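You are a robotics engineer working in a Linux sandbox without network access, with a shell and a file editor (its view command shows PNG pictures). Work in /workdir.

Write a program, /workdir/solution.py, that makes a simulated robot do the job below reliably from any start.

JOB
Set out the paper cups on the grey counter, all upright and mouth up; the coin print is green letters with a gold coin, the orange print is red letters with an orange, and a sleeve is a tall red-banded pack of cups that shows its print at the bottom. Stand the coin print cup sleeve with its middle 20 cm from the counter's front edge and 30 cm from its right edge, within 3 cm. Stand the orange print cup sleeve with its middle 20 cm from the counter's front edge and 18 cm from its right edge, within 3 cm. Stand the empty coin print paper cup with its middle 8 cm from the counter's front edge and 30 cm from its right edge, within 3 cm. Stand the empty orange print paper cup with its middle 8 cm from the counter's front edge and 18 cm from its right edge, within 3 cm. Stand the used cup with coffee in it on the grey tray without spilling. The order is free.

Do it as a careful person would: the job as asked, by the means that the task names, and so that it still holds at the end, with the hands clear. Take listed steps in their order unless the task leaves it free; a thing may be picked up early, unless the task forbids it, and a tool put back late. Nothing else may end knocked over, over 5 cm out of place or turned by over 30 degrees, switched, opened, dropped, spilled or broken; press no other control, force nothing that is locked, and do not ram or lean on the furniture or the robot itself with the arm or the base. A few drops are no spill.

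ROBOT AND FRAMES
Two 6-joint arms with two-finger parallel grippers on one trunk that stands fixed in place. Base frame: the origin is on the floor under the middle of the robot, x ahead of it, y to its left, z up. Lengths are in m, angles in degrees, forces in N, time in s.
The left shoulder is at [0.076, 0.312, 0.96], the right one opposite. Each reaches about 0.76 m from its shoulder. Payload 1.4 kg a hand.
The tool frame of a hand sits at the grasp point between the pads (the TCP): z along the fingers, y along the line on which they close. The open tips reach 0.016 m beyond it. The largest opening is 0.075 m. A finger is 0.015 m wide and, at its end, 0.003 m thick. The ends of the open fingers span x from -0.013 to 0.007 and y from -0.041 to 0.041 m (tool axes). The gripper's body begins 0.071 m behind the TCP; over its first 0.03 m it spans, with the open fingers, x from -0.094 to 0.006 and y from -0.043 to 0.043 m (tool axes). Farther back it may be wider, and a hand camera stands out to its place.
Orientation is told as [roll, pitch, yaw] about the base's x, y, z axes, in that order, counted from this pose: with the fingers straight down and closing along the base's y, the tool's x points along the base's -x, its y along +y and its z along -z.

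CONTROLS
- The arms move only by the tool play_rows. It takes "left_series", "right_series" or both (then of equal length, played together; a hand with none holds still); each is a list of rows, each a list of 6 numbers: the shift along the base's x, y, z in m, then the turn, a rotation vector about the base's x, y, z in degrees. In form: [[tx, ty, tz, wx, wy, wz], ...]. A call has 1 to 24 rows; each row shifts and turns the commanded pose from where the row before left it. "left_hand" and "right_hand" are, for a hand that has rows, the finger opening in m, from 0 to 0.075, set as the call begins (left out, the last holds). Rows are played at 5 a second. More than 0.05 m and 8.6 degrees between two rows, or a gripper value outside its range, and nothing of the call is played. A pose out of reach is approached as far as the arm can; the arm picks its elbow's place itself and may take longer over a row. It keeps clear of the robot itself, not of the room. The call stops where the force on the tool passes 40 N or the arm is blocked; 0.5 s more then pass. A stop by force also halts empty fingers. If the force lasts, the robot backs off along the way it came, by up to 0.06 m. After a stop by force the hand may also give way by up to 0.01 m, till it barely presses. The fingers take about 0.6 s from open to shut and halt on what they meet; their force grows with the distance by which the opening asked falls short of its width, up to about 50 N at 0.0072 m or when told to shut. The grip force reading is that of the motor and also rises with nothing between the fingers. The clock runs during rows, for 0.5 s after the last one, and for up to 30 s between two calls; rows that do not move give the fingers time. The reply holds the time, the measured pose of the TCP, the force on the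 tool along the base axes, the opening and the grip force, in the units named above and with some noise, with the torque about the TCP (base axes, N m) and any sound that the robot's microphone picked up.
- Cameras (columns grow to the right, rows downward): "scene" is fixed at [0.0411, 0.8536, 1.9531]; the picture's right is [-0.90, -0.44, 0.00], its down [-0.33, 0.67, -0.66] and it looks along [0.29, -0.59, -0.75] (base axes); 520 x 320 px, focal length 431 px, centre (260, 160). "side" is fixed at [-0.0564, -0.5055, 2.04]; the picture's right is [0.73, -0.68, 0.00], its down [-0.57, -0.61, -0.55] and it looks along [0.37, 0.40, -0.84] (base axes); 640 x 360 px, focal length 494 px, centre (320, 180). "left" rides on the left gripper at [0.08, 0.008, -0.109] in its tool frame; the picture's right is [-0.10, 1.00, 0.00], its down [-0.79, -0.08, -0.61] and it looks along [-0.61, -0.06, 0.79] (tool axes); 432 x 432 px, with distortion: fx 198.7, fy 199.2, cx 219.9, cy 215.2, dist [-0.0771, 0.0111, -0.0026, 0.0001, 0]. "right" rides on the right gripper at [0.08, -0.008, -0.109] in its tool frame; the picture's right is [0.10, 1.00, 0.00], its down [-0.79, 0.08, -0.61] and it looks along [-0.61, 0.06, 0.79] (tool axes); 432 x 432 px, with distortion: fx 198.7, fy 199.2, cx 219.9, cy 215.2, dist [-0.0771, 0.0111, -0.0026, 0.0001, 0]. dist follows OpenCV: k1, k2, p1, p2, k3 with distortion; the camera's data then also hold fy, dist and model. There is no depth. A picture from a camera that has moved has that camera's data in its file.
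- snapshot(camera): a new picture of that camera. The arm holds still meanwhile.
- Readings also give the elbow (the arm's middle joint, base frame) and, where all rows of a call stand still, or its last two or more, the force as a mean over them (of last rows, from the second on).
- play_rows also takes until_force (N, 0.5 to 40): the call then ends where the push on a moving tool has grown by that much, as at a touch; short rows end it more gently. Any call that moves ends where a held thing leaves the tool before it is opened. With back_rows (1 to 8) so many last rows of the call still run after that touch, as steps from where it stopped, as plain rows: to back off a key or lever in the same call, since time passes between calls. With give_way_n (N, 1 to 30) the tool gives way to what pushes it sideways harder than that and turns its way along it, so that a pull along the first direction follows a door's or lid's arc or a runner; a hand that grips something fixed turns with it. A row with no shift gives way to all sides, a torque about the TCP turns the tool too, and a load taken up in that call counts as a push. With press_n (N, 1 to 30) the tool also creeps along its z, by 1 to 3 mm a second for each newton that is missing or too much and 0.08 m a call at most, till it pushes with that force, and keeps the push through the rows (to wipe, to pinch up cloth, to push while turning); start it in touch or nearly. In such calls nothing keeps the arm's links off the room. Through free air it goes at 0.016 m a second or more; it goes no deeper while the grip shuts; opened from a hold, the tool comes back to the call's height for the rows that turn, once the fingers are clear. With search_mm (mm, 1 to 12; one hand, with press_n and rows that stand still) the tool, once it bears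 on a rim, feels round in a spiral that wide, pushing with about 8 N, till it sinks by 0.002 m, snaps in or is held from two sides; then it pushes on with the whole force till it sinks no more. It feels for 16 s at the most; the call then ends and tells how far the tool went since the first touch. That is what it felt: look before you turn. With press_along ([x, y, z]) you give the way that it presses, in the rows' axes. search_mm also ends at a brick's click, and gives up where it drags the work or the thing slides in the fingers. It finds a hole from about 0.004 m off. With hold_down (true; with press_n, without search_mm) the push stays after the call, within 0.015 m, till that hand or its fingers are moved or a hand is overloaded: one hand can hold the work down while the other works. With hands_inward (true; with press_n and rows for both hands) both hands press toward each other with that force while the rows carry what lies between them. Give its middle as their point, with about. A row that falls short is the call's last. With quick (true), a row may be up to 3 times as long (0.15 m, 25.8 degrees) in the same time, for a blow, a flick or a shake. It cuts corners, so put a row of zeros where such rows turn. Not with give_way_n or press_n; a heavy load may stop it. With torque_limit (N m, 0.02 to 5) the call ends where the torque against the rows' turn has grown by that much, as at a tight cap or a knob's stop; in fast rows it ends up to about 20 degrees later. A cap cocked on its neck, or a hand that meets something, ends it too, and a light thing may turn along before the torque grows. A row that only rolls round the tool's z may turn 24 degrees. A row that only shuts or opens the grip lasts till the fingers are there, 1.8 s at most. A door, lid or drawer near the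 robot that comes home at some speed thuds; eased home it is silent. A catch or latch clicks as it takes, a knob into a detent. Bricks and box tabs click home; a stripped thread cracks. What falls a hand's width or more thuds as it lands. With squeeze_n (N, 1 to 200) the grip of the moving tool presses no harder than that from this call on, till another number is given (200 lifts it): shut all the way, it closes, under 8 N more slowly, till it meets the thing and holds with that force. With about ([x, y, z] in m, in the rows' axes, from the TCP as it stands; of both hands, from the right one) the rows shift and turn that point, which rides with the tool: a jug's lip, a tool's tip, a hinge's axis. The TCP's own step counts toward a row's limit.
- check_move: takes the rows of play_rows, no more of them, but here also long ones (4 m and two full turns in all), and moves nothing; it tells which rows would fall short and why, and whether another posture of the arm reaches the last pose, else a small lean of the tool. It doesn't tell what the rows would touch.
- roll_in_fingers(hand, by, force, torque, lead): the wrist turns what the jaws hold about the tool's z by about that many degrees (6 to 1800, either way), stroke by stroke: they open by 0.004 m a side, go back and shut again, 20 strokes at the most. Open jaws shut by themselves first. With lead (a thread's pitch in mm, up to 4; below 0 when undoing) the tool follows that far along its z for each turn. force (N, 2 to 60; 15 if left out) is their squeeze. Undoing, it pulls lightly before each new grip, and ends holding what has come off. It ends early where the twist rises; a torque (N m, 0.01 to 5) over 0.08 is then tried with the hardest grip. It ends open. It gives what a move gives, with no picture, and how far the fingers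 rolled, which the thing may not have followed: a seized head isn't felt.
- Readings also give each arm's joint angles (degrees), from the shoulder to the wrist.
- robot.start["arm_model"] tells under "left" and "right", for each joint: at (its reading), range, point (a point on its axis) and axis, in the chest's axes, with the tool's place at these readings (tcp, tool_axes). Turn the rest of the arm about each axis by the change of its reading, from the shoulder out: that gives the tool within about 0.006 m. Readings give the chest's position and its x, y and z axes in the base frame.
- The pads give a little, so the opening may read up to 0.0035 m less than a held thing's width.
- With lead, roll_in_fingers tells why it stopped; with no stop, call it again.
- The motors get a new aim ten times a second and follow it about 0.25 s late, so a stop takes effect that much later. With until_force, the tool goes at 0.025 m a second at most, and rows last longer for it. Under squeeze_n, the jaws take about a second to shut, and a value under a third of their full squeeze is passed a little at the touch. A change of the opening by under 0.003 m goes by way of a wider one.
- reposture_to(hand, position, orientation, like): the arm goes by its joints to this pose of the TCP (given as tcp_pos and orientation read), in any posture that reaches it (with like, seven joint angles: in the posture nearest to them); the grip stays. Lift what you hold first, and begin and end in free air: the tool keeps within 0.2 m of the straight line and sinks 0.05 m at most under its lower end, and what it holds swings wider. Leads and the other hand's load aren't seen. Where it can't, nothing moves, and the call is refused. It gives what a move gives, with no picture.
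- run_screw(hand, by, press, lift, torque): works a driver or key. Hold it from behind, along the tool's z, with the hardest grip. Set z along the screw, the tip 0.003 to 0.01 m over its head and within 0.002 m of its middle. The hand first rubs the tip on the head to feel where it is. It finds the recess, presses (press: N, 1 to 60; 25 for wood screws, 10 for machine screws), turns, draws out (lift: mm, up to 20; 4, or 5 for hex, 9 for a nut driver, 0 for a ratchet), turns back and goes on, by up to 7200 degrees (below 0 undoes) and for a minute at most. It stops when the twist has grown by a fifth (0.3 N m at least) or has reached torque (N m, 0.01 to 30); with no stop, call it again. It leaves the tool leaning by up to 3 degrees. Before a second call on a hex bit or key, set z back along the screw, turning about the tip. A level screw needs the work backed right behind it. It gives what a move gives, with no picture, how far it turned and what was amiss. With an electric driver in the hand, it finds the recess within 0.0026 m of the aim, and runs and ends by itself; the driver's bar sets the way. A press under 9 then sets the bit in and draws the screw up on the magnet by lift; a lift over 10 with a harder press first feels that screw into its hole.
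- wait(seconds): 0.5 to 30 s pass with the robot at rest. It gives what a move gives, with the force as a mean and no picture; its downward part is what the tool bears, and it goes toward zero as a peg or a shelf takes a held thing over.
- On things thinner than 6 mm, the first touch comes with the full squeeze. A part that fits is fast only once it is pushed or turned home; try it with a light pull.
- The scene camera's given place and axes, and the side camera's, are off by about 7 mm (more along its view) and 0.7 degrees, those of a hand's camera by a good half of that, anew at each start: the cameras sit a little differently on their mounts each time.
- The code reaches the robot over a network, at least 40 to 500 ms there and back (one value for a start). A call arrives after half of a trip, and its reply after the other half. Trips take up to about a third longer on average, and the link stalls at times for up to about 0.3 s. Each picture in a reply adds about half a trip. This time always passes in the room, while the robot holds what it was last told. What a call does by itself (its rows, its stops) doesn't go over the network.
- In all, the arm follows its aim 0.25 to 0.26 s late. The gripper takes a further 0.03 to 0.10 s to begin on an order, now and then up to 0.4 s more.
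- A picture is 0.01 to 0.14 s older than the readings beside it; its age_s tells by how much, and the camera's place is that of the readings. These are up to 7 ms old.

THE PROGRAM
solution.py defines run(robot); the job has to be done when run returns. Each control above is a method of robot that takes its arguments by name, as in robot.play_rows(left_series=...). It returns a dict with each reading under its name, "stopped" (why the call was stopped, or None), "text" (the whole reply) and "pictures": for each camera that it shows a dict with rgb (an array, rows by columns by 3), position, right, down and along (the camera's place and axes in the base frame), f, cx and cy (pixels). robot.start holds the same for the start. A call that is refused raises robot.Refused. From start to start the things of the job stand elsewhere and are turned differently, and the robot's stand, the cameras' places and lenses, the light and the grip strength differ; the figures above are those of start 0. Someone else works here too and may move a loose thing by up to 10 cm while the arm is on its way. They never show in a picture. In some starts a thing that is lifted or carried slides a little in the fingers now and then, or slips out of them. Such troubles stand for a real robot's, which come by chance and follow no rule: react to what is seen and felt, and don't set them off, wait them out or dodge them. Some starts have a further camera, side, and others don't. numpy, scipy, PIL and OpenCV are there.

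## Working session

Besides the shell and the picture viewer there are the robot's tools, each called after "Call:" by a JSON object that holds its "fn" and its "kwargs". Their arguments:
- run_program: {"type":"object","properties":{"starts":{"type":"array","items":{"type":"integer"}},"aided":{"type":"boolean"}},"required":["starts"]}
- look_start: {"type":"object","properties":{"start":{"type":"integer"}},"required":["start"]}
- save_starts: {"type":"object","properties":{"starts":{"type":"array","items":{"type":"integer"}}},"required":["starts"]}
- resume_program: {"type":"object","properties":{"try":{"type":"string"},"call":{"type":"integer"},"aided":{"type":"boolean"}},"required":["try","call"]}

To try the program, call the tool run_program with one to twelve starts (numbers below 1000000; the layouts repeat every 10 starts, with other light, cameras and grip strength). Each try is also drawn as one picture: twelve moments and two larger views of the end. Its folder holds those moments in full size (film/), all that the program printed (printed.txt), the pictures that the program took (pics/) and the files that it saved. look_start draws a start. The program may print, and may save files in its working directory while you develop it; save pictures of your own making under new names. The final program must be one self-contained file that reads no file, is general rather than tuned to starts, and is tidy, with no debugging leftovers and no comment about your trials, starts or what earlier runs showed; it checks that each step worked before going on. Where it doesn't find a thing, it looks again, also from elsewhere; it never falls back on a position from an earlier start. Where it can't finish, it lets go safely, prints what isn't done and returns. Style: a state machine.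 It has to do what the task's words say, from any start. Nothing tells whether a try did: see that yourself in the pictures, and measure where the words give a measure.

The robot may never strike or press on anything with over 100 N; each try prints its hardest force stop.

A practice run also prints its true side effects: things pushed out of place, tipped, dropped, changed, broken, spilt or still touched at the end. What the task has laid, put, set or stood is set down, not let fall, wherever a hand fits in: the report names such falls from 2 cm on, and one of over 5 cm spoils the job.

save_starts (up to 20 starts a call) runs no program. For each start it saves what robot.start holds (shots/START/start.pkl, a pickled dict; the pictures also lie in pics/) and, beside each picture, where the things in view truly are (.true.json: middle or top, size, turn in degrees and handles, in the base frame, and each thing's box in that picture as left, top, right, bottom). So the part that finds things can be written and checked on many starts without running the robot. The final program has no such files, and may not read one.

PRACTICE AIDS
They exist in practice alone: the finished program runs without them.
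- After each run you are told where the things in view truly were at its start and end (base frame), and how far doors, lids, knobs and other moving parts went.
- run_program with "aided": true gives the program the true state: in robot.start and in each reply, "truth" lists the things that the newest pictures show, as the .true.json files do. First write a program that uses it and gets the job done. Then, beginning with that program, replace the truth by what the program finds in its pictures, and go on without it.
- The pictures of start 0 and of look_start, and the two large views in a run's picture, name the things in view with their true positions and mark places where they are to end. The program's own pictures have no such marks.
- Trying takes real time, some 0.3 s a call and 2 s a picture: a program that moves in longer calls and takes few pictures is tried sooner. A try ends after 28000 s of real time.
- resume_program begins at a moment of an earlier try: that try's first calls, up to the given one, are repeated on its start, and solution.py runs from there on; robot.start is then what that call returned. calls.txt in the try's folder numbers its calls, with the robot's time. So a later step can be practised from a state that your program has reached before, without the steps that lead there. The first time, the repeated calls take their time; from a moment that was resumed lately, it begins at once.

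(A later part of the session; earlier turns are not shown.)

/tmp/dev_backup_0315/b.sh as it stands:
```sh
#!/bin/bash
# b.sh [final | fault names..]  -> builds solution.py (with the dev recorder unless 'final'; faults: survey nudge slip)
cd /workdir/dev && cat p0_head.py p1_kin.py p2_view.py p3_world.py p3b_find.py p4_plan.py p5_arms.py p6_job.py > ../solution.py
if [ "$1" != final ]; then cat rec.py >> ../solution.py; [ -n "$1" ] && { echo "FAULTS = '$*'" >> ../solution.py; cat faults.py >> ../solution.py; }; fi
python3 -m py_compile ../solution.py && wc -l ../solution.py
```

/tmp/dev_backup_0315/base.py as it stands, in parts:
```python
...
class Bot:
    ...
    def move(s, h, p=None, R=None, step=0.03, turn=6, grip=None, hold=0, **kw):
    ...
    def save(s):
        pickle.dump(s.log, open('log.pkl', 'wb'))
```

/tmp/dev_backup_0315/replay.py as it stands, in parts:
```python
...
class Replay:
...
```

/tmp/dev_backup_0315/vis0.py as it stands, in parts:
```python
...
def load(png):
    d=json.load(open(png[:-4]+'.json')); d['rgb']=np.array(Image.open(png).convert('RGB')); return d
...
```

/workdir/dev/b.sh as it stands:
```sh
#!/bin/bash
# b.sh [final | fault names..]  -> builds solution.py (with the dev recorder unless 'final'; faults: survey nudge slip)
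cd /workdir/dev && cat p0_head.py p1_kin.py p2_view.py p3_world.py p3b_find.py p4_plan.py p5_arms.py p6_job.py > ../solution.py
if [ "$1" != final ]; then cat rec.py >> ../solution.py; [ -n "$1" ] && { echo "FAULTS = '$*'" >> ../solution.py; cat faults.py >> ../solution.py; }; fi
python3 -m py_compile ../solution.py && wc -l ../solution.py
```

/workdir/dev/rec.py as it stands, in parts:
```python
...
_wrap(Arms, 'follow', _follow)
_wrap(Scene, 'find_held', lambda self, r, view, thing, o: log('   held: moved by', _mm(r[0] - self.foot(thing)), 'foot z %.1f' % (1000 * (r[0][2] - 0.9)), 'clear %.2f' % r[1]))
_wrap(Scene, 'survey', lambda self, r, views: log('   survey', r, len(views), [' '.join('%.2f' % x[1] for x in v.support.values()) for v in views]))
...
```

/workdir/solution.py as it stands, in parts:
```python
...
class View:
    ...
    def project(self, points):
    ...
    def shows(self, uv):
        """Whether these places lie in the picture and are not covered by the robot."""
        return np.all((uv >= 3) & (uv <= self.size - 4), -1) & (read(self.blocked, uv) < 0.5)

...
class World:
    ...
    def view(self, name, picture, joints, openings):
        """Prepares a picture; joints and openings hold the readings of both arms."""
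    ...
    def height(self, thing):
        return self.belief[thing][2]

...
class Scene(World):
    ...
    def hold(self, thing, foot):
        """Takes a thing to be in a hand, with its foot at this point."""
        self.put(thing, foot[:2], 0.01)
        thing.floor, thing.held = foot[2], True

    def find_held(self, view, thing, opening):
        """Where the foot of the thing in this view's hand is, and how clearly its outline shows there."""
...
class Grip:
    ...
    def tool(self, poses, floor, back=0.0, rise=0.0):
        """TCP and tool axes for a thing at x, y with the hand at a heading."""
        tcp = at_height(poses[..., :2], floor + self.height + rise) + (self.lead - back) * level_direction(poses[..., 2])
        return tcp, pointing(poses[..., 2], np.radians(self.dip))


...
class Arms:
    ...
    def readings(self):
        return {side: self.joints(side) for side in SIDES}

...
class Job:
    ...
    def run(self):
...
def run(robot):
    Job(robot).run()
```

Call:
{"fn": "run_program", "kwargs": {"starts": [100,101,102,103,104,105,106], "aided": false}}

```text
start 100: the program ran to its end; ended at 287 s after 245 calls; force stops 0; side effects: none; picture: runs/039_start100/film.png
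truly, at the start (base frame, m): orange print paper cup middle [0.53, 0.036, 0.939], turned -141.0 degrees; tray top [0.544, 0.326, 0.904], turned 177.0 degrees; orange print paper cup middle [0.63, -0.131, 0.939], turned 176.0 degrees; service counter top [0.48, 0.44, 0.9], turned -90.0 degrees; coin print paper cup middle [0.394, 0.054, 0.939], turned 0.0 degrees; coin print cup sleeve middle [0.658, -0.005, 1.002], turned -82.0 degrees; orange print cup sleeve middle [0.597, -0.25, 1.005], turned -107.0 degrees; sorting tray middle [0.544, 0.326, 0.911], turned 177.0 degrees; microfibre cloth middle [0.51, 0.669, 0.903], its own corners [[0.345, 0.839, 0.903], [0.343, 0.515, 0.904], [0.666, 0.507, 0.903], [0.668, 0.829, 0.905]], 100% lying open; right stock cupboard door middle [0.394, -0.084, 0.51], turned to 0.0 degrees (shut 0.0, open 108.0); ink pad middle [0.76, -0.254, 0.908], turned -90.0 degrees
truly, at the end (base frame, m): orange print paper cup middle [0.545, 0.285, 0.943], turned -119.0 degrees; tray top [0.544, 0.326, 0.904], turned 177.0 degrees; orange print paper cup middle [0.428, -0.151, 0.939], turned 168.0 degrees; service counter top [0.48, 0.44, 0.9], turned -90.0 degrees; coin print paper cup middle [0.431, -0.03, 0.939], turned 0.0 degrees; coin print cup sleeve middle [0.551, -0.028, 1.002], turned -42.0 degrees; orange print cup sleeve middle [0.55, -0.149, 1.005], turned -88.0 degrees; sorting tray middle [0.544, 0.326, 0.911], turned 177.0 degrees
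truly, parts that move: right stock cupboard door turns from 0 (shut) to 108 (open) degrees: 0 at the start, 0 to 0 on the way, 0 at the end; light switch rocker turns from -7 (shut) to 7 (open) degrees: 7 at the start, 7 to 7 on the way, 7 at the end
All five things stand in their places.

start 101: the program ran to its end; ended at 237 s after 163 calls; force stops 0; side effects: none; picture: runs/039_start101/film.png
truly, at the start (base frame, m): orange print paper cup middle [0.512, 0.03, 0.939], turned -90.0 degrees; tray top [0.689, 0.255, 0.904], turned -4.0 degrees; orange print paper cup middle [0.583, -0.111, 0.939], turned -131.0 degrees; service counter top [0.48, 0.39, 0.9], turned -90.0 degrees; coin print paper cup middle [0.397, 0.037, 0.939], turned 163.0 degrees; coin print cup sleeve middle [0.631, 0.013, 1.002], turned -154.0 degrees; orange print cup sleeve middle [0.579, -0.27, 1.005], turned -43.0 degrees; microfibre cloth middle [0.51, 0.619, 0.903], its own corners [[0.345, 0.789, 0.903], [0.343, 0.465, 0.904], [0.666, 0.457, 0.903], [0.668, 0.779, 0.905]], 100% lying open; sorting tray middle [0.689, 0.255, 0.911], turned -4.0 degrees; left stock cupboard door middle [0.394, 0.314, 0.51], turned to 0.0 degrees (shut 0.0, open 108.0); ink pad middle [0.732, -0.27, 0.908], turned -90.0 degrees; right stock cupboard door middle [0.394, -0.134, 0.51], turned to 0.0 degrees (shut 0.0, open 108.0)
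truly, at the end (base frame, m): orange print paper cup middle [0.512, 0.03, 0.939], turned -90.0 degrees; tray top [0.689, 0.255, 0.904], turned -4.0 degrees; orange print paper cup middle [0.432, -0.2, 0.939], turned -131.0 degrees; service counter top [0.48, 0.39, 0.9], turned -90.0 degrees; coin print paper cup middle [0.397, 0.037, 0.939], turned 163.0 degrees; coin print cup sleeve middle [0.628, 0.008, 1.002], turned -156.0 degrees; orange print cup sleeve middle [0.579, -0.27, 1.005], turned -43.0 degrees; rubber stamp middle [0.752, -0.14, 0.939], turned -90.0 degrees; sorting tray middle [0.689, 0.255, 0.911], turned -4.0 degrees; ink pad middle [0.732, -0.27, 0.908], turned -90.0 degrees
truly, parts that move: left stock cupboard door turns from 0 (shut) to 108 (open) degrees: 0 at the start, 0 to 0 on the way, 0 at the end; right stock cupboard door turns from 0 (shut) to 108 (open) degrees: 0 at the start, 0 to 0 on the way, 0 at the end; light switch rocker turns from -7 (shut) to 7 (open) degrees: 7 at the start, 7 to 7 on the way, 7 at the end
RELEASE was cut short: out of reach
Not done: the orange sleeve is not in its place, the coin sleeve is not in its place, the coin cup is not in its place, the used cup is not in its place.

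start 102: the program ran to its end; ended at 295 s after 261 calls; force stops 0; side effects: none; picture: runs/039_start102/film.png
truly, at the start (base frame, m): orange print paper cup middle [0.569, -0.037, 0.939], turned -158.0 degrees; tray top [0.631, 0.211, 0.904], turned -6.0 degrees; orange print paper cup middle [0.673, -0.208, 0.939], turned 176.0 degrees; service counter top [0.48, 0.34, 0.9], turned -90.0 degrees; coin print paper cup middle [0.465, -0.02, 0.939], turned -90.0 degrees; coin print cup sleeve middle [0.697, -0.074, 1.002], turned 39.0 degrees; orange print cup sleeve middle [0.647, -0.319, 1.005], turned -105.0 degrees; sorting tray middle [0.631, 0.211, 0.911], turned -6.0 degrees; microfibre cloth middle [0.51, 0.569, 0.903], its own corners [[0.345, 0.739, 0.903], [0.343, 0.415, 0.904], [0.666, 0.407, 0.903], [0.668, 0.729, 0.905]], 100% lying open; left stock cupboard door middle [0.394, 0.264, 0.51], turned to 0.0 degrees (shut 0.0, open 108.0); right stock cupboard door middle [0.394, -0.184, 0.51], turned to 0.0 degrees (shut 0.0, open 108.0)
truly, at the end (base frame, m): orange print paper cup middle [0.536, 0.175, 0.943], turned -135.0 degrees; tray top [0.631, 0.211, 0.904], turned -6.0 degrees; orange print paper cup middle [0.431, -0.249, 0.939], turned -140.0 degrees; service counter top [0.48, 0.34, 0.9], turned -90.0 degrees; coin print paper cup middle [0.431, -0.128, 0.939], turned -90.0 degrees; coin print cup sleeve middle [0.548, -0.132, 1.002], turned 65.0 degrees; orange print cup sleeve middle [0.55, -0.249, 1.005], turned -92.0 degrees; microfibre cloth middle [0.51, 0.569, 0.903], its own corners [[0.345, 0.739, 0.903], [0.343, 0.415, 0.904], [0.666, 0.407, 0.903], [0.668, 0.729, 0.905]], 100% lying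 open
truly, parts that move: left stock cupboard door turns from 0 (shut) to 108 (open) degrees: 0 at the start, 0 to 0 on the way, 0 at the end; right stock cupboard door turns from 0 (shut) to 108 (open) degrees: 0 at the start, 0 to 0 on the way, 0 at the end; light switch rocker turns from -7 (shut) to 7 (open) degrees: 7 at the start, 7 to 7 on the way, 7 at the end
All five things stand in their places.

start 103: the program ran to its end; ended at 328 s after 248 calls; force stops 0; side effects: none; picture: runs/039_start103/film.png
truly, at the start (base frame, m): orange print paper cup middle [0.561, 0.013, 0.939], turned -156.0 degrees; tray top [0.677, 0.27, 0.904], turned -176.0 degrees; orange print paper cup middle [0.673, -0.105, 0.939], turned 96.0 degrees; service counter top [0.48, 0.39, 0.9], turned -90.0 degrees; coin print paper cup middle [0.448, 0.008, 0.939], turned 82.0 degrees; coin print cup sleeve middle [0.699, -0.01, 1.002], turned -90.0 degrees; orange print cup sleeve middle [0.647, -0.248, 1.005], turned -105.0 degrees; sorting tray middle [0.677, 0.27, 0.911], turned -176.0 degrees; microfibre cloth middle [0.51, 0.619, 0.903], its own corners [[0.345, 0.789, 0.903], [0.343, 0.465, 0.904], [0.666, 0.457, 0.903], [0.668, 0.779, 0.905]], 100% lying open; left stock cupboard door middle [0.394, 0.314, 0.51], turned to 0.0 degrees (shut 0.0, open 108.0); right stock cupboard door middle [0.394, -0.134, 0.51], turned to 0.0 degrees (shut 0.0, open 108.0)
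truly, at the end (base frame, m): orange print paper cup middle [0.589, 0.215, 0.943], turned -145.0 degrees; tray top [0.677, 0.27, 0.904], turned -176.0 degrees; orange print paper cup middle [0.433, -0.202, 0.939], turned 116.0 degrees; service counter top [0.48, 0.39, 0.9], turned -90.0 degrees; coin print paper cup middle [0.432, -0.078, 0.939], turned 82.0 degrees; coin print cup sleeve middle [0.552, -0.074, 1.002], turned -51.0 degrees; orange print cup sleeve middle [0.549, -0.198, 1.005], turned -89.0 degrees
truly, parts that move: left stock cupboard door turns from 0 (shut) to 108 (open) degrees: 0 at the start, 0 to 0 on the way, 0 at the end; right stock cupboard door turns from 0 (shut) to 108 (open) degrees: 0 at the start, 0 to 0 on the way, 0 at the end; light switch rocker turns from -7 (shut) to 7 (open) degrees: 7 at the start, 7 to 7 on the way, 7 at the end
All five things stand in their places.

start 104: the program ran to its end; ended at 358 s after 259 calls; force stops 0; side effects: none; picture: runs/039_start104/film.png
truly, at the start (base frame, m): 
truly, at the end (base frame, m): orange print paper cup middle [0.561, 0.187, 0.943], turned -127.0 degrees; tray top [0.559, 0.225, 0.904], turned 1.0 degrees; orange print paper cup middle [0.379, -0.25, 0.939], turned -143.0 degrees; service counter top [0.43, 0.34, 0.9], turned -90.0 degrees; coin print paper cup middle [0.379, -0.124, 0.939], turned 107.0 degrees; coin print cup sleeve middle [0.503, -0.126, 1.002], turned -64.0 degrees; orange print cup sleeve middle [0.502, -0.248, 1.005], turned -130.0 degrees; sorting tray middle [0.559, 0.225, 0.911], turned 1.0 degrees; microfibre cloth middle [0.46, 0.569, 0.903], its own corners [[0.295, 0.739, 0.903], [0.293, 0.415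, 0.904], [0.616, 0.407, 0.903], [0.618, 0.729, 0.905]], 100% lying open
truly, parts that move: right stock cupboard door turns from 0 (shut) to 108 (open) degrees: 0 at the start, 0 to 0 on the way, 0 at the end; light switch rocker turns from -7 (shut) to 7 (open) degrees: 7 at the start, 7 to 7 on the way, 7 at the end
All five things stand in their places.

start 105: the program ran to its end; ended at 283 s after 254 calls; force stops 0; side effects: none; picture: runs/039_start105/film.png
truly, at the start (base frame, m): 
truly, at the end (base frame, m): orange print paper cup middle [0.606, 0.168, 0.943], turned -135.0 degrees; tray top [0.656, 0.21, 0.904], turned 0.0 degrees; orange print paper cup middle [0.378, -0.251, 0.939], turned 149.0 degrees; service counter top [0.43, 0.34, 0.9], turned -90.0 degrees; coin print paper cup middle [0.377, -0.13, 0.939], turned -165.0 degrees; coin print cup sleeve middle [0.503, -0.125, 1.002], turned 77.0 degrees; orange print cup sleeve middle [0.498, -0.251, 1.005], turned 19.0 degrees; microfibre cloth middle [0.46, 0.569, 0.903], its own corners [[0.295, 0.739, 0.903], [0.293, 0.415, 0.904], [0.616, 0.407, 0.903], [0.618, 0.729, 0.905]], 100% lying open
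truly, parts that move: right stock cupboard door turns from 0 (shut) to 108 (open) degrees: 0 at the start, 0 to 0 on the way, 0 at the end; light switch rocker turns from -7 (shut) to 7 (open) degrees: 7 at the start, 7 to 7 on the way, 7 at the end
All five things stand in their places.

start 106: the program ran to its end; ended at 285 s after 256 calls; force stops 0; side effects: none; picture: runs/039_start106/film.png
truly, at the start (base frame, m): orange print paper cup middle [0.591, 0.28, 0.939], turned -90.0 degrees; tray top [0.603, 0.529, 0.904], turned 2.0 degrees; orange print paper cup middle [0.703, 0.093, 0.939], turned -169.0 degrees; service counter top [0.43, 0.64, 0.9], turned -90.0 degrees; coin print paper cup middle [0.477, 0.264, 0.939], turned -96.0 degrees; coin print cup sleeve middle [0.714, 0.229, 1.002], turned 165.0 degrees; orange print cup sleeve middle [0.675, -0.059, 1.005], turned -6.0 degrees; sorting tray middle [0.603, 0.529, 0.911], turned 2.0 degrees
truly, at the end (base frame, m): orange print paper cup middle [0.518, 0.467, 0.943], turned -90.0 degrees; tray top [0.603, 0.529, 0.904], turned 2.0 degrees; orange print paper cup middle [0.377, 0.051, 0.939], turned -177.0 degrees; service counter top [0.43, 0.64, 0.9], turned -90.0 degrees; coin print paper cup middle [0.381, 0.168, 0.939], turned -118.0 degrees; coin print cup sleeve middle [0.5, 0.17, 1.002], turned 117.0 degrees; orange print cup sleeve middle [0.497, 0.052, 1.005], turned 15.0 degrees
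truly, parts that move: light switch rocker turns from -7 (shut) to 7 (open) degrees: 7 at the start, 7 to 7 on the way, 7 at the end; right stock cupboard door turns from 0 (shut) to 108 (open) degrees: 0 at the start, 0 to 0 on the way, 0 at the end
All five things stand in their places.
```

View /workdir/runs/039_start101/film.png

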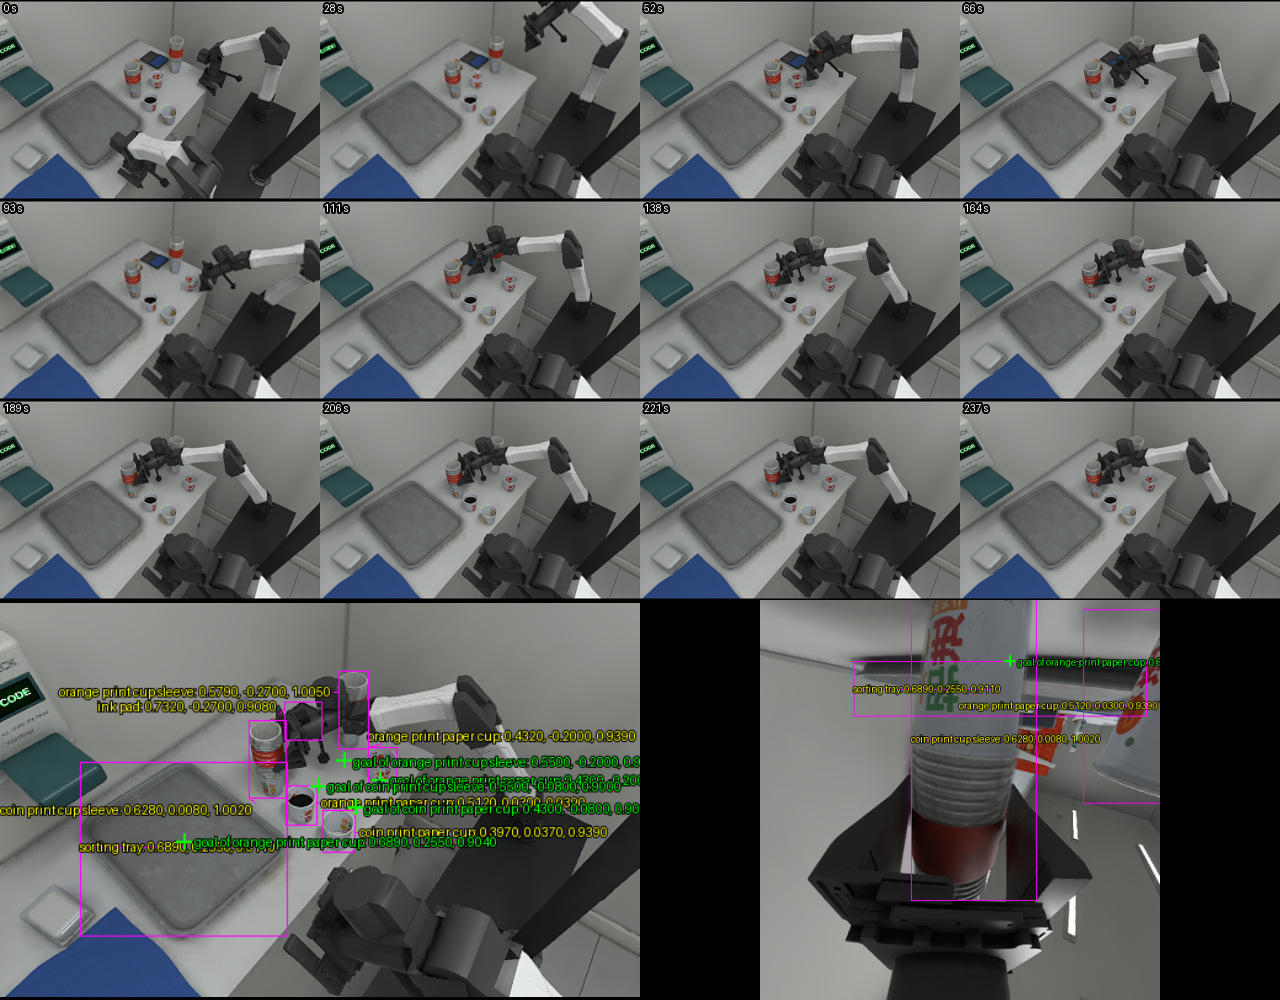

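```bash
cd /workdir/runs/039_start101; ls . pics | head -20; cat printed.txt; cut -c1-230 calls.txt | tail -90
```

```text
.:
calls.txt
film
film.png
pics
printed.txt
solution.py

pics:
000_left.json
000_left.png
000_right.json
000_right.png
000_scene.json
000_scene.png
000_side.json
000_side.png
007_scene.json
007_scene.png
008_left.json
RELEASE was cut short: out of reach
Not done: the orange sleeve is not in its place, the coin sleeve is not in its place, the coin cup is not in its place, the used cup is not in its place.
74 113.8 s snapshot
75 114.4 s snapshot
76 117.3 s play_rows
77 117.7 s snapshot
78 118.2 s snapshot
79 120.5 s play_rows
80 122.2 s play_rows
81 123.8 s play_rows
82 124.1 s snapshot
83 124.6 s snapshot
84 127.5 s play_rows
85 129.4 s wait
86 131.5 s play_rows
87 133.3 s play_rows
88 133.7 s snapshot
89 134.2 s snapshot
90 136.7 s wait
91 137.1 s snapshot
92 137.6 s snapshot
93 139.9 s play_rows
94 142.3 s play_rows
95 144.4 s play_rows
96 146.3 s play_rows
97 146.6 s snapshot
98 147.2 s snapshot
99 150.3 s play_rows
100 150.7 s snapshot
101 151.2 s snapshot
102 153.7 s wait
103 154.0 s snapshot
104 154.5 s snapshot
105 156.7 s play_rows
106 159.8 s play_rows
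107 161.5 s play_rows
108 163.3 s play_rows
109 163.7 s snapshot
110 164.3 s snapshot
111 167.1 s play_rows
112 167.5 s snapshot
113 168.1 s snapshot
114 170.7 s wait
115 171.0 s snapshot
116 171.6 s snapshot
117 173.9 s play_rows
118 177.0 s play_rows
119 178.6 s play_rows
120 180.3 s play_rows
121 180.7 s snapshot
122 181.3 s snapshot
123 184.2 s play_rows
124 184.5 s snapshot
125 185.1 s snapshot
126 187.6 s wait
127 188.0 s snapshot
128 188.5 s snapshot
129 191.0 s play_rows
130 193.9 s play_rows
131 195.4 s play_rows
132 197.0 s play_rows
133 197.4 s snapshot
134 197.9 s snapshot
135 200.9 s play_rows
136 202.4 s play_rows
137 202.7 s snapshot
138 203.2 s snapshot
139 205.0 s play_rows
140 205.3 s snapshot
141 205.8 s snapshot
142 208.4 s wait
143 208.8 s snapshot
144 209.3 s snapshot
145 211.5 s play_rows
146 213.7 s play_rows
147 215.1 s play_rows
148 216.6 s play_rows
149 217.0 s snapshot
150 217.5 s snapshot
151 220.5 s play_rows
152 220.9 s snapshot
153 221.4 s snapshot
154 223.9 s wait
155 224.3 s snapshot
156 224.8 s snapshot
157 226.9 s play_rows
158 229.8 s play_rows
159 231.4 s play_rows
160 232.8 s play_rows
161 233.3 s snapshot
162 233.9 s snapshot
163 236.8 s play_rows
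```

```bash
cd /workdir; dev/b.sh
```

```text
1744 ../solution.py
```

Call:
{"fn": "run_program", "kwargs": {"starts": [101], "aided": true}}

```text
start 101: the program ran to its end; ended at 343 s after 242 calls; force stops 0; side effects: none; picture: runs/040_start101/film.png
truly, at the start (base frame, m): orange print paper cup middle [0.512, 0.03, 0.939], turned -90.0 degrees; tray top [0.689, 0.255, 0.904], turned -4.0 degrees; orange print paper cup middle [0.583, -0.111, 0.939], turned -131.0 degrees; service counter top [0.48, 0.39, 0.9], turned -90.0 degrees; coin print paper cup middle [0.397, 0.037, 0.939], turned 163.0 degrees; coin print cup sleeve middle [0.631, 0.013, 1.002], turned -154.0 degrees; orange print cup sleeve middle [0.579, -0.27, 1.005], turned -43.0 degrees; microfibre cloth middle [0.51, 0.619, 0.903], its own corners [[0.345, 0.789, 0.903], [0.343, 0.465, 0.904], [0.666, 0.457, 0.903], [0.668, 0.779, 0.905]], 100% lying open; sorting tray middle [0.689, 0.255, 0.911], turned -4.0 degrees; left stock cupboard door middle [0.394, 0.314, 0.51], turned to 0.0 degrees (shut 0.0, open 108.0); ink pad middle [0.732, -0.27, 0.908], turned -90.0 degrees; right stock cupboard door middle [0.394, -0.134, 0.51], turned to 0.0 degrees (shut 0.0, open 108.0)
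truly, at the end (base frame, m): orange print paper cup middle [0.592, 0.205, 0.943], turned -82.0 degrees; tray top [0.689, 0.255, 0.904], turned -4.0 degrees; orange print paper cup middle [0.431, -0.2, 0.939], turned -131.0 degrees; service counter top [0.48, 0.39, 0.9], turned -90.0 degrees; coin print paper cup middle [0.429, -0.078, 0.939], turned 162.0 degrees; coin print cup sleeve middle [0.552, -0.079, 1.002], turned 151.0 degrees; orange print cup sleeve middle [0.551, -0.195, 1.005], turned -29.0 degrees
truly, parts that move: left stock cupboard door turns from 0 (shut) to 108 (open) degrees: 0 at the start, 0 to 0 on the way, 0 at the end; right stock cupboard door turns from 0 (shut) to 108 (open) degrees: 0 at the start, 0 to 0 on the way, 0 at the end; light switch rocker turns from -7 (shut) to 7 (open) degrees: 7 at the start, 7 to 7 on the way, 7 at the end
All five things stand in their places.
```

```bash
cd /workdir; grep "MOVE\|margin\|RECOVER" runs/040_start101/log.txt; diff <(cut -d' ' -f1,4 runs/039_start101/calls.txt) <(cut -d' ' -f1,4 runs/040_start101/calls.txt) | head -5; paste <(head -90 runs/039_start101/calls.txt) <(head -90 runs/040_start101/calls.txt) | sed -n '15,90p' | awk '{print $1,$2,$4,"|",$6,$8}' | paste - - - ; ls runs/039_start101/pics | wc -l; cat runs/039_start101/pics/088_right.json; cat dev/replay.py
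```

```text
   margin 0.018
   MOVE orange cup right dip 45 head [22.5 22.5] to [ 0.434 -0.201] n 11 cost 3.9
   margin 0.018
   MOVE coin sleeve right dip 13 head [60.   7.5] to [ 0.554 -0.08 ] n 9 cost 10.1
   margin 0.018
   MOVE orange sleeve right dip 13 head [52.5 67.5] to [ 0.554 -0.2  ] n 5 cost 6.9
   margin 0.018
   MOVE coin cup left dip 45 head [-30. -30.] to [ 0.433 -0.08 ] n 8 cost 2.5
   margin 0.018
   MOVE used cup left dip 45 head [-15.   0.] to [0.599 0.208] n 12 cost 11.7
53,54c53,54
< 53 play_rows
< 54 play_rows
---
> 53 snapshot
15 27.2 play_rows | 27.4 play_rows	16 27.6 snapshot | 27.7 snapshot	17 30.0 play_rows | 30.1 play_rows
18 37.5 snapshot | 35.9 snapshot	19 38.0 snapshot | 36.4 snapshot	20 38.5 snapshot | 37.0 snapshot
21 44.5 play_rows | 42.3 play_rows	22 44.8 snapshot | 42.6 snapshot	23 45.3 snapshot | 43.1 snapshot
24 48.2 play_rows | 45.7 play_rows	25 48.5 snapshot | 46.0 snapshot	26 49.0 snapshot | 46.6 snapshot
27 50.9 play_rows | 48.3 play_rows	28 51.2 snapshot | 48.7 snapshot	29 51.8 snapshot | 49.2 snapshot
30 54.1 play_rows | 51.3 play_rows	31 54.5 snapshot | 51.7 snapshot	32 55.1 snapshot | 52.2 snapshot
33 58.1 play_rows | 55.1 play_rows	34 58.5 snapshot | 55.4 snapshot	35 59.1 snapshot | 56.0 snapshot
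36 61.4 play_rows | 58.1 play_rows	37 63.1 play_rows | 59.8 play_rows	38 64.8 play_rows | 61.5 play_rows
39 65.1 snapshot | 61.9 snapshot	40 65.7 snapshot | 62.4 snapshot	41 69.2 play_rows | 65.5 play_rows
42 71.1 wait | 67.4 wait	43 72.9 play_rows | 69.3 play_rows	44 73.3 snapshot | 69.6 snapshot
45 73.8 snapshot | 70.2 snapshot	46 76.7 play_rows | 72.8 play_rows	47 77.1 snapshot | 73.1 snapshot
48 77.6 snapshot | 73.7 snapshot	49 80.7 play_rows | 76.1 play_rows	50 81.2 snapshot | 76.5 snapshot
51 81.7 snapshot | 77.1 snapshot	52 83.5 play_rows | 79.7 play_rows	53 85.3 play_rows | 80.0 snapshot
54 87.8 play_rows | 80.5 snapshot	55 89.5 play_rows | 82.5 play_rows	56 91.5 play_rows | 84.1 play_rows
57 93.5 play_rows | 86.6 play_rows	58 93.8 snapshot | 88.6 play_rows	59 94.4 snapshot | 90.6 play_rows
60 97.5 play_rows | 92.4 play_rows	61 98.0 snapshot | 92.8 snapshot	62 98.6 snapshot | 93.3 snapshot
63 99.1 snapshot | 96.7 play_rows	64 104.2 play_rows | 97.0 snapshot	65 104.5 snapshot | 97.5 snapshot
66 105.1 snapshot | 98.0 snapshot	67 107.9 play_rows | 103.2 play_rows	68 108.2 snapshot | 103.5 snapshot
69 108.7 snapshot | 104.1 snapshot	70 110.4 play_rows | 106.6 play_rows	71 110.8 snapshot | 107.0 snapshot
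72 111.3 snapshot | 107.5 snapshot	73 113.5 play_rows | 109.2 play_rows	74 113.8 snapshot | 109.6 snapshot
75 114.4 snapshot | 110.1 snapshot	76 117.3 play_rows | 112.2 play_rows	77 117.7 snapshot | 112.6 snapshot
78 118.2 snapshot | 113.2 snapshot	79 120.5 play_rows | 116.0 play_rows	80 122.2 play_rows | 116.4 snapshot
81 123.8 play_rows | 116.9 snapshot	82 124.1 snapshot | 119.0 play_rows	83 124.6 snapshot | 120.8 play_rows
84 127.5 play_rows | 122.4 play_rows	85 129.4 wait | 122.8 snapshot	86 131.5 play_rows | 123.3 snapshot
87 133.3 play_rows | 126.3 play_rows	88 133.7 snapshot | 128.2 wait	89 134.2 snapshot | 130.3 play_rows
90 136.7 wait | 131.6 play_rows		
174
# replay.py RUNDIR [solution]  -> runs a solution on the recorded replies; log in /tmp/replay/log.txt
import sys,pickle,glob,os,runpy,numpy as np
from PIL import Image
class End(BaseException): pass
class Replay:
    replay=1
    class Refused(Exception): pass
    def __init__(s,d):
        s.start,s.calls=pickle.load(open(d+'/rec.pkl','rb')); s.k=0
        for c,p in s.start['pictures'].items(): p['rgb']=np.array(Image.open(f'{d}/pics/000_{c}.png').convert('RGB'))
        fs=[f for f in sorted(glob.glob(d+'/pics/*.png'),key=lambda f:int(os.path.basename(f).split('_')[0])) if not os.path.basename(f).startswith('000')]
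        s.files={}
        for i,(n,kw,r) in enumerate(s.calls):
            if n=='snapshot': s.files[i]=fs[len(s.files)]; assert kw['camera'] in s.files[i]
    def reply(s,i):
        n,kw,r=s.calls[i]
        if n=='snapshot': r['pictures'][kw['camera']]['rgb']=np.array(Image.open(s.files[i]).convert('RGB'))
        return r
    def _do(s,name,kw):
        if s.k>=len(s.calls) or s.calls[s.k][0]!=name or kw.get('camera')!=s.calls[s.k][1].get('camera'): print('diverged at call',s.k+1); raise End
        s.k+=1; return s.reply(s.k-1)
    def play_rows(s,**k): return s._do('play_rows',k)
    def snapshot(s,**k): return s._do('snapshot',k)
    def wait(s,**k): return s._do('wait',k)
if __name__=='__main__':
    d=os.path.abspath(sys.argv[1]); sol=os.path.abspath(sys.argv[2] if len(sys.argv)>2 else '/workdir/solution.py')
    os.makedirs('/tmp/replay',exist_ok=True); os.chdir('/tmp/replay')
    try: runpy.run_path(sol)['run'](Replay(d))
    except End: passcat: runs/039_start101/pics/088_right.json: No such file or directory
```

```bash
cd /workdir; ls runs/039_start101/pics | grep right.png | tr '\n' ' '; echo; cat runs/039_start101/pics/$(ls runs/039_start101/pics | grep right.json | tail -1); echo; python3 - <<'E'
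import json,glob,pickle,runpy,numpy as np
np.set_printoptions(precision=3,suppress=True,linewidth=200)
S=runpy.run_path('/workdir/dev/final_candidate_1.py')
st,calls=pickle.load(open('runs/040_start101/rec.pkl','rb'))
side='right'
j=st['arm_model'][side]['point']; sh=np.add(st['chest position'],[j[0][0],j[0][1],j[1][2]])
tcp,ax=S['read_pose'](st,side); p=st['pictures'][side]; A=np.array([p['right'],p['down'],p['along']]).T
off,lens=ax.T@(np.array(p['position'])-tcp),ax.T@A
for f in sorted(glob.glob('runs/039_start101/pics/*_right.json'))[10:]:
    p=json.load(open(f)); A=np.array([p['right'],p['down'],p['along']]).T; ax=A@lens.T; tcp=np.array(p['position'])-ax@off
    q=S['inverse'](sh,tcp,ax); pts=S['arm_points'](sh,q)
    print(f[-14:],tcp,np.degrees(q).round(1),'slack %.1f'%(1000*(.264+.2522-np.linalg.norm(pts[2]-pts[0]))))
E
awk '/MOVE coin sleeve/{f=1} /MOVE orange sleeve/{f=0} f' runs/040_start101/log.txt | grep -v "look #\|weak" | cut -c1-170
```

```text
000_right.png 009_right.png 018_right.png 020_right.png 025_right.png 029_right.png 032_right.png 035_right.png 038_right.png 041_right.png 047_right.png 053_right.png 056_right.png 059_right.png 069_right.png 073_right.png 076_right.png 080_right.png 083_right.png 086_right.png 089_right.png 094_right.png 101_right.png 104_right.png 111_right.png 114_right.png 117_right.png 124_right.png 127_right.png 130_right.png 136_right.png 140_right.png 143_right.png 149_right.png 153_right.png 156_right.png 159_right.png 165_right.png 168_right.png 171_right.png 177_right.png 
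{"position": [0.5635, -0.1086, 0.9683], "right": [-0.8566, 0.487, -0.1703], "down": [-0.3742, -0.3589, 0.8551], "along": [0.3553, 0.7963, 0.4897], "f": 198.7, "cx": 219.9, "cy": 215.2, "fy": 199.2, "dist": [-0.0771, 0.0111, -0.0026, 0.0001, 0], "model": "radial", "age_s": 0.034}
047_right.json [ 0.574 -0.106  0.956] [20.5 28.7 85.8 15.7  1.  -1.5] slack 98.7
053_right.json [ 0.575 -0.105  0.975] [20.7 28.5 81.4 20.7  0.7 -1.5] slack 87.3
056_right.json [ 0.495 -0.128  0.97 ] [ 21.7  10.5 107.1  12.8   0.   -0.8] slack 162.0
059_right.json [ 0.423 -0.198  0.975] [ 13.8  -9.7 126.7  12.8   5.9  -6. ] slack 231.1
069_right.json [ 0.37  -0.222  0.965] [ 11.5 -23.1 138.6  14.3   7.3  -7.9] slack 277.0
073_right.json [ 0.23  -0.313  1.134] [ -2.3 -45.3 105.   70.   -2.6   2. ] slack 155.0
076_right.json [ 0.486 -0.191  1.162] [ 5.1 -3.  90.3 27.3 27.5 -8.8] slack 110.8
080_right.json [ 0.581 -0.059  1.104] [ 13.9  23.9  81.6  -1.6  44.1 -13.2] slack 87.9
083_right.json [ 0.585 -0.048  1.075] [ 15.1  26.1  84.9  -7.   43.  -12.9] slack 96.2
086_right.json [ 0.586 -0.042  1.029] [ 16.   28.7  91.6 -16.2  42.1 -13.4] slack 114.4
089_right.json [ 0.597 -0.025  1.016] [ 17.4  32.9  88.7 -18.6  40.9 -12.4] slack 106.4
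094_right.json [0.614 0.01  1.018] [ 20.7  38.8  79.5 -16.6  37.1 -10.4] slack 82.5
101_right.json [0.614 0.01  1.038] [ 20.6  37.8  76.5 -12.9  37.8 -10.7] slack 75.5
104_right.json [0.614 0.01  1.038] [ 20.6  37.8  76.5 -12.9  37.8 -10.7] slack 75.5
111_right.json [0.618 0.017 1.031] [ 20.9  39.7  76.8 -17.2  38.5 -10.4] slack 76.2
114_right.json [0.623 0.019 1.035] [ 21.2  41.1  71.3 -10.3  37.6 -11.1] slack 63.6
117_right.json [0.623 0.02  1.035] [ 21.2  41.1  71.2 -10.4  37.6 -11.1] slack 63.6
124_right.json [0.622 0.015 1.031] [ 20.6  40.5  75.3 -16.2  38.4 -10.5] slack 72.6
127_right.json [0.627 0.018 1.035] [ 20.9  41.8  70.3 -10.3  37.6 -10.8] slack 61.6
130_right.json [0.627 0.018 1.035] [ 20.9  41.8  70.3 -10.2  37.6 -10.8] slack 61.5
136_right.json [0.623 0.015 1.031] [ 20.5  40.7  74.7 -15.5  38.4 -10.2] slack 71.3
140_right.json [0.627 0.017 1.034] [ 20.8  41.7  70.3  -9.9  37.6 -10.5] slack 61.5
143_right.json [0.627 0.017 1.034] [ 20.8  41.7  70.3  -9.9  37.6 -10.5] slack 61.5
149_right.json [0.613 0.003 1.031] [ 19.7  37.6  79.6 -16.8  39.3 -10.8] slack 82.9
153_right.json [0.616 0.004 1.036] [ 19.8  38.3  75.2 -10.7  38.8 -11.2] slack 72.5
156_right.json [ 0.61  -0.     1.036] [ 19.7  36.5  77.9 -11.3  38.6 -10.8] slack 78.8
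159_right.json [ 0.61  -0.     1.036] [ 19.7  36.5  78.  -11.3  38.6 -10.8] slack 78.9
165_right.json [0.612 0.001 1.032] [ 19.7  36.9  81.  -18.1  38.8 -10.8] slack 86.2
168_right.json [0.618 0.003 1.038] [ 19.8  38.3  74.9 -10.7  38.4 -11.2] slack 71.7
171_right.json [0.618 0.003 1.038] [ 19.8  38.3  74.9 -10.7  38.4 -11.2] slack 71.6
177_right.json [0.613 0.001 1.031] [ 19.6  37.1  80.4 -17.4  39.  -10.7] slack 84.8
   MOVE coin sleeve right dip 13 head [60.   7.5] to [ 0.554 -0.08 ] n 9 cost 10.1
      target err [ 4.5 -0. ] z 0.5 tilt 0 miss [-234.1   29.9  148.3]
      target err [ 4.2 -0.1] z 0.5 tilt 0 miss [-75.1   2.1  83.8]
      target err [ 4.  -0.1] z 0.5 tilt 0 miss [-67.9  -3.   58.3]
      leg off [3.1 0.2 2.5] w 0.0747
   line r off [ 1.6 -2.4  2.6] [-0.1  0.2 -0. ] lead [ 0.   0.1 -0.4 -0.3  0.1  0.1] w 0.0747 0.2 F [0.7, -0.9, 2.0]
== -> APPROACH t=112.2 call 76 real 235
      target err [3.4 0. ] z 0.5 tilt 0 miss [-57.3  -1.8  15.4]
   line r off [ 0.5 -0.8  1. ] [0.1 0.  0.1] lead [ 0.1 -0.  -0.1 -0.4 -0.   0.1] w 0.0747 0.0 F [-7.3, -4.1, 0.1]
      target err [ 3.2 -1.2] z 0.5 tilt 0 miss [-38.3  -1.5   0.8]
   line r off [ 0.6 -1.4  1.3] [ 0.1 -0.4  0.1] lead [ 0.1 -0.2  0.  -0.2 -0.2  0.2] w 0.0747 0.0 F [-6.0, -2.1, 0.0]
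   line r off [-0.4  0.9  0.5] [-0.  -0.  -0.2] lead [ 0.1  0.  -0.2 -0.1  0.   0.1] w 0.0747 0.0 F [-5.6, -2.8, -0.2]
   line r off [ 1.1 -1.   1.6] [ 0.2 -0.3 -0. ] lead [ 0.1 -0.1 -0.   0.   0.   0. ] w 0.0747 0.6 F [-5.1, -2.2, -1.1]
== -> ALIGN t=122.4 call 84 real 253
   width 0.0747 0.6
      target err [ 2.9 -1.2] z 0.5 tilt 1 miss [-1.5  0.   1.8]
== -> GRASP t=122.4 call 86 real 256
== -> LIFT t=128.2 call 88 real 263
   width 0.0721 16.0
   line r off [-0.1  0.1 -2. ] [-0.   0.6 -0.1] lead [ 0.1 -0.6  0.1 -1.4 -0.   0.1] w 0.0721 16.6 F [4.9, 2.3, -1.5]
      target err [ 1.7 -2.1] z 14.5 tilt 2 miss 
   held: moved by [0.6 1.1 1.2] foot z 16.0 clear 0.65
== -> CARRY t=132.7 call 93 real 275
      leg off [-1.9  0.5 -2.3] w 0.0716
      target err [ 1.6 -2.5] z 13.5 tilt 1 miss 
   held: moved by [ 2.4  0.8 -0. ] foot z 16.9 clear 0.73
== -> CARRY t=137.8 call 96 real 284
      leg off [-2.  -1.   0.9] w 0.0716
      target err [ 2.4 -0.3] z 16.5 tilt 1 miss 
   held: moved by [-0.7  1.2 -0. ] foot z 17.2 clear 0.76
== -> SET_DOWN t=142.2 call 99 real 293
   line r off [ 0.3 -1.  -5. ] [-0.4  0.6 -0.3] lead [ 0.1 -0.5 -0.4 -1.6 -0.1  0. ] w 0.0716 16.1 F [-2.1, -2.0, 0.1]
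   line r off [0.9 0.7 3.2] [ 0.2 -0.4  0.1] lead [ 0.1 -0.4 -0.3 -1.5 -0.1  0.1] w 0.0716 16.1 F [1.7, 1.1, 1.4]
== -> RELEASE t=146.9 call 101 real 299
   width 0.0716 16.1
== -> WITHDRAW t=149.3 call 102 real 302
   width 0.0753 0.1
   line r off [0.1 0.7 0. ] [ 0.1 -0.   0.2] lead [ 0.1 -0.1 -0.   0.1 -0.1  0. ] w 0.0753 0.1 F [0.6, 0.0, 3.3]
   line r off [-1.7 -0.1 -0. ] [ 0.   0.1 -0.1] lead [-0.   0.1 -0.2 -0.   0.1 -0.1] w 0.0753 0.1 F [3.0, 0.3, -1.5]
   line r off [ 0.6  0.5 -0.7] [-0.1 -0.2 -0. ] lead [-0.1 -0.1 -0.2  0.4  0.2  0.1] w 0.0753 0.1 F [5.0, 2.1, -0.6]
      target err [ 3.4 -0.4] z 0.5 tilt 0 miss [-33.9  55.1  12.7]
== -> RETREAT t=156.0 call 107 real 312
   width 0.0753 0.1
== -> PLAN t=161.2 call 108 real 316
   margin 0.018
== -> REACH t=161.2 call 111 real 321
     orange sleeve  [ 0.583 -0.272] [0.229 0.108] [0.    0.454] 0.01 err [ 4.1 -1.7] z -0.0 tilt 0
     coin sleeve    [ 0.556 -0.08 ] [0.202 0.3  ] [0.186 0.044] 0.00 err [ 3.5 -0.8] z 0.5 tilt 0
     coin cup       [0.399 0.036] [0.046 0.417] [0.385 0.322] 0.00 err [ 2.2 -0.8] z -0.5 tilt 0
     used cup       [0.515 0.029] [0.162 0.409] [0.    0.838] 0.46 err [ 3.3 -1.4] z -0.5 tilt 0
     orange cup     [ 0.435 -0.202] [0.082 0.179] [0.    0.679] 0.00 err [ 4.5 -1.7] z -0.5 tilt 0
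     tray [ 0.69   0.25  -0.035] counter [ 0.354 -0.381  0.003] [array([ 0.2,  0.1, -1.2,  2. , -0.6, -2.7]), array([-0.5,  0.8, -1.7,  5.5,  0.9, -0.1])]
```

```bash
cd /workdir; python3 - <<'E'
from PIL import Image, ImageDraw
ns=['094','101','104','111','114','177']
W=Image.new('RGB',(432*3*1,432*2))
for i,n in enumerate(ns):
    im=Image.open(f'runs/039_start101/pics/{n}_right.png').convert('RGB'); ImageDraw.Draw(im).text((5,5),n,fill=(255,255,0)); W.paste(im,(432*(i%3),432*(i//3)))
W.save('/tmp/m.png')
E
ls runs/040_start101/pics | grep right.png | tr '\n' ' '
```

```text
000_right.png 009_right.png 018_right.png 020_right.png 025_right.png 029_right.png 032_right.png 035_right.png 038_right.png 041_right.png 047_right.png 053_right.png 056_right.png 059_right.png 062_right.png 072_right.png 076_right.png 080_right.png 083_right.png 086_right.png 089_right.png 092_right.png 097_right.png 105_right.png 108_right.png 111_right.png 120_right.png 124_right.png 127_right.png 130_right.png 133_right.png 136_right.png 139_right.png 144_right.png 150_right.png 153_right.png 162_right.png 166_right.png 209_right.png 256_right.png 
```

View /tmp/m.png

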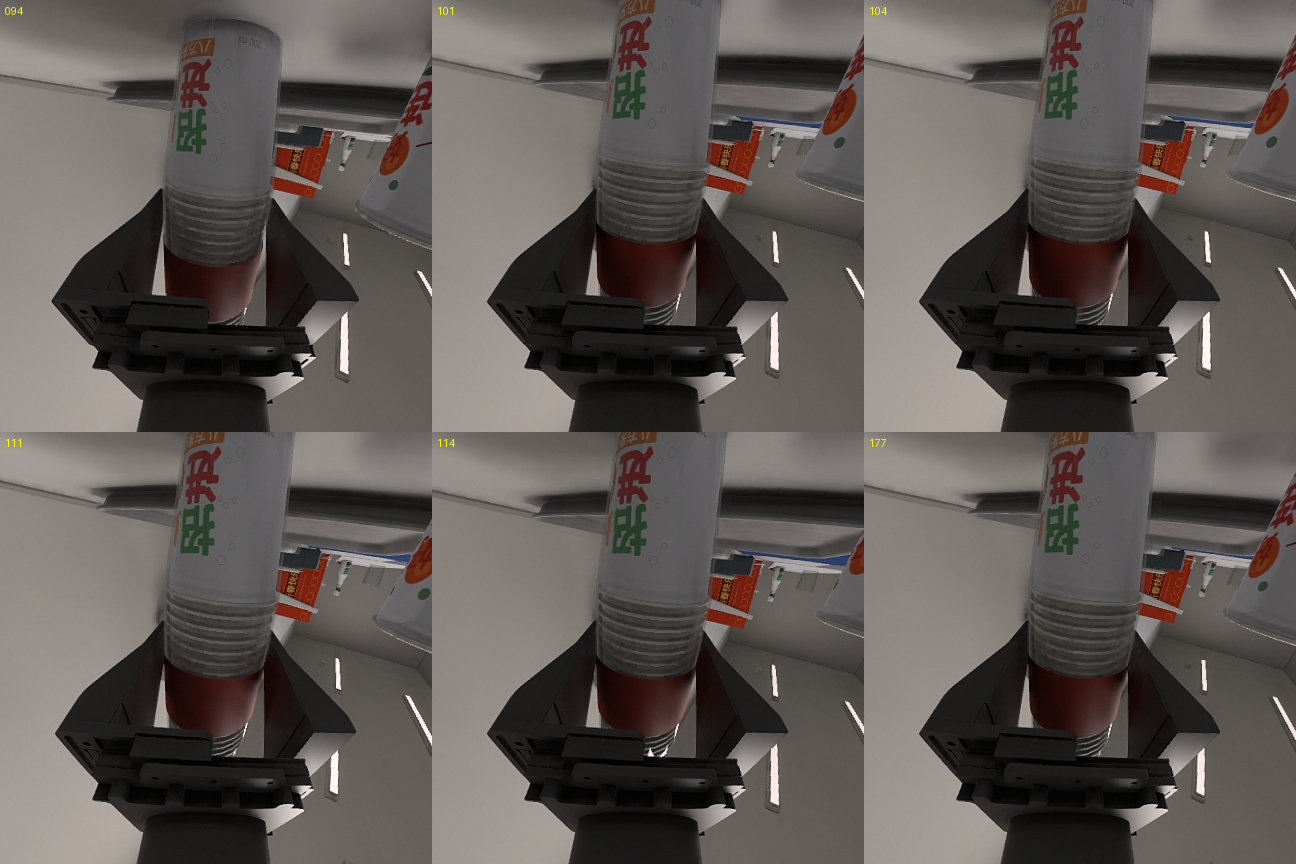

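```bash
cd /workdir; cat > dev/held101.py <<'E'
import sys,json,os,runpy,pickle,numpy as np
sys.path.insert(0,'/workdir/dev')
from replay import *
from PIL import Image
d='/workdir/runs/040_start101'; os.makedirs('/tmp/replay',exist_ok=True); os.chdir('/tmp/replay')
S=runpy.run_path('/workdir/solution.py'); G=S['Job'].run.__globals__
R=Replay(d); R.calls=R.calls[:88]
G['_R']=G['_Rec'](R); G['_T0']=0
job=S['Job'](G['_R'])
try: job.run()
except End: pass
w=job.world; th=job.move.thing; print(th.role,job.load)
pickle.dump((w.belief.mean,),open('/tmp/x.pkl','wb'))
load0=job.load.copy()
for n in ['094','101','104','111','114','124','149','177']:
    p=json.load(open(f'/workdir/runs/039_start101/pics/{n}_right.json')); p['rgb']=np.array(Image.open(f'/workdir/runs/039_start101/pics/{n}_right.png').convert('RGB'))
    v=w.view('right',p,job.arms.readings(),{'left':.075,'right':.072})
    w.hold(th,v.tool[0]+v.tool[1]@load0); f0=w.foot(th)
    foot,c=w.find_held(v,th,.072)
    print(n,'moved',((foot-f0)*1000).round(1),'clear %.2f'%c,'foot z %.1f'%((foot[2]-.9)*1000))
    im=np.ascontiguousarray(p['rgb'].repeat(2,0).repeat(2,1))
    for ft,col in ((foot,(0,255,0)),):
        pts=S['outline'](v.eye,ft,w.height(th))[0]; uv=v.project(pts)
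        for (x,y),s in zip(uv,v.shows(uv)): S['cv2'].circle(im,(int(2*x+1),int(2*y+1)),2,col if s else (255,255,0),-1)
    Image.fromarray(im[:700,200:700]).save(f'/tmp/h{n}.png')
W=Image.new('RGB',(1500,700))
for i,n in enumerate(['094','101','111']): W.paste(Image.open(f'/tmp/h{n}.png'),(500*i,0))
W.save('/tmp/m.png')
E
time python3 dev/held101.py 2>&1 | tail -12
```

```text
diverged at call 89
coin sleeve [0.093 0.    0.034]
094 moved [-0.9 -1.5  2.5] clear 0.71 foot z 1.5
101 moved [-0.5  3.2 -2.5] clear 0.47 foot z 17.4
104 moved [-0.2  5.6 -2.5] clear 0.48 foot z 17.6
111 moved [-3.3  1.8 -2.1] clear 0.48 foot z 10.5
114 moved [ -1.9   1.7 -10. ] clear 0.63 foot z 6.3
124 moved [-3.6  0.3 -1.1] clear 0.50 foot z 11.8
149 moved [-3.9 -1.8 -0. ] clear 0.51 foot z 12.9
177 moved [-3.4 -0.9 -0.5] clear 0.52 foot z 12.8
real	0m24.401s
user	0m27.156s
sys	0m0.716s
```

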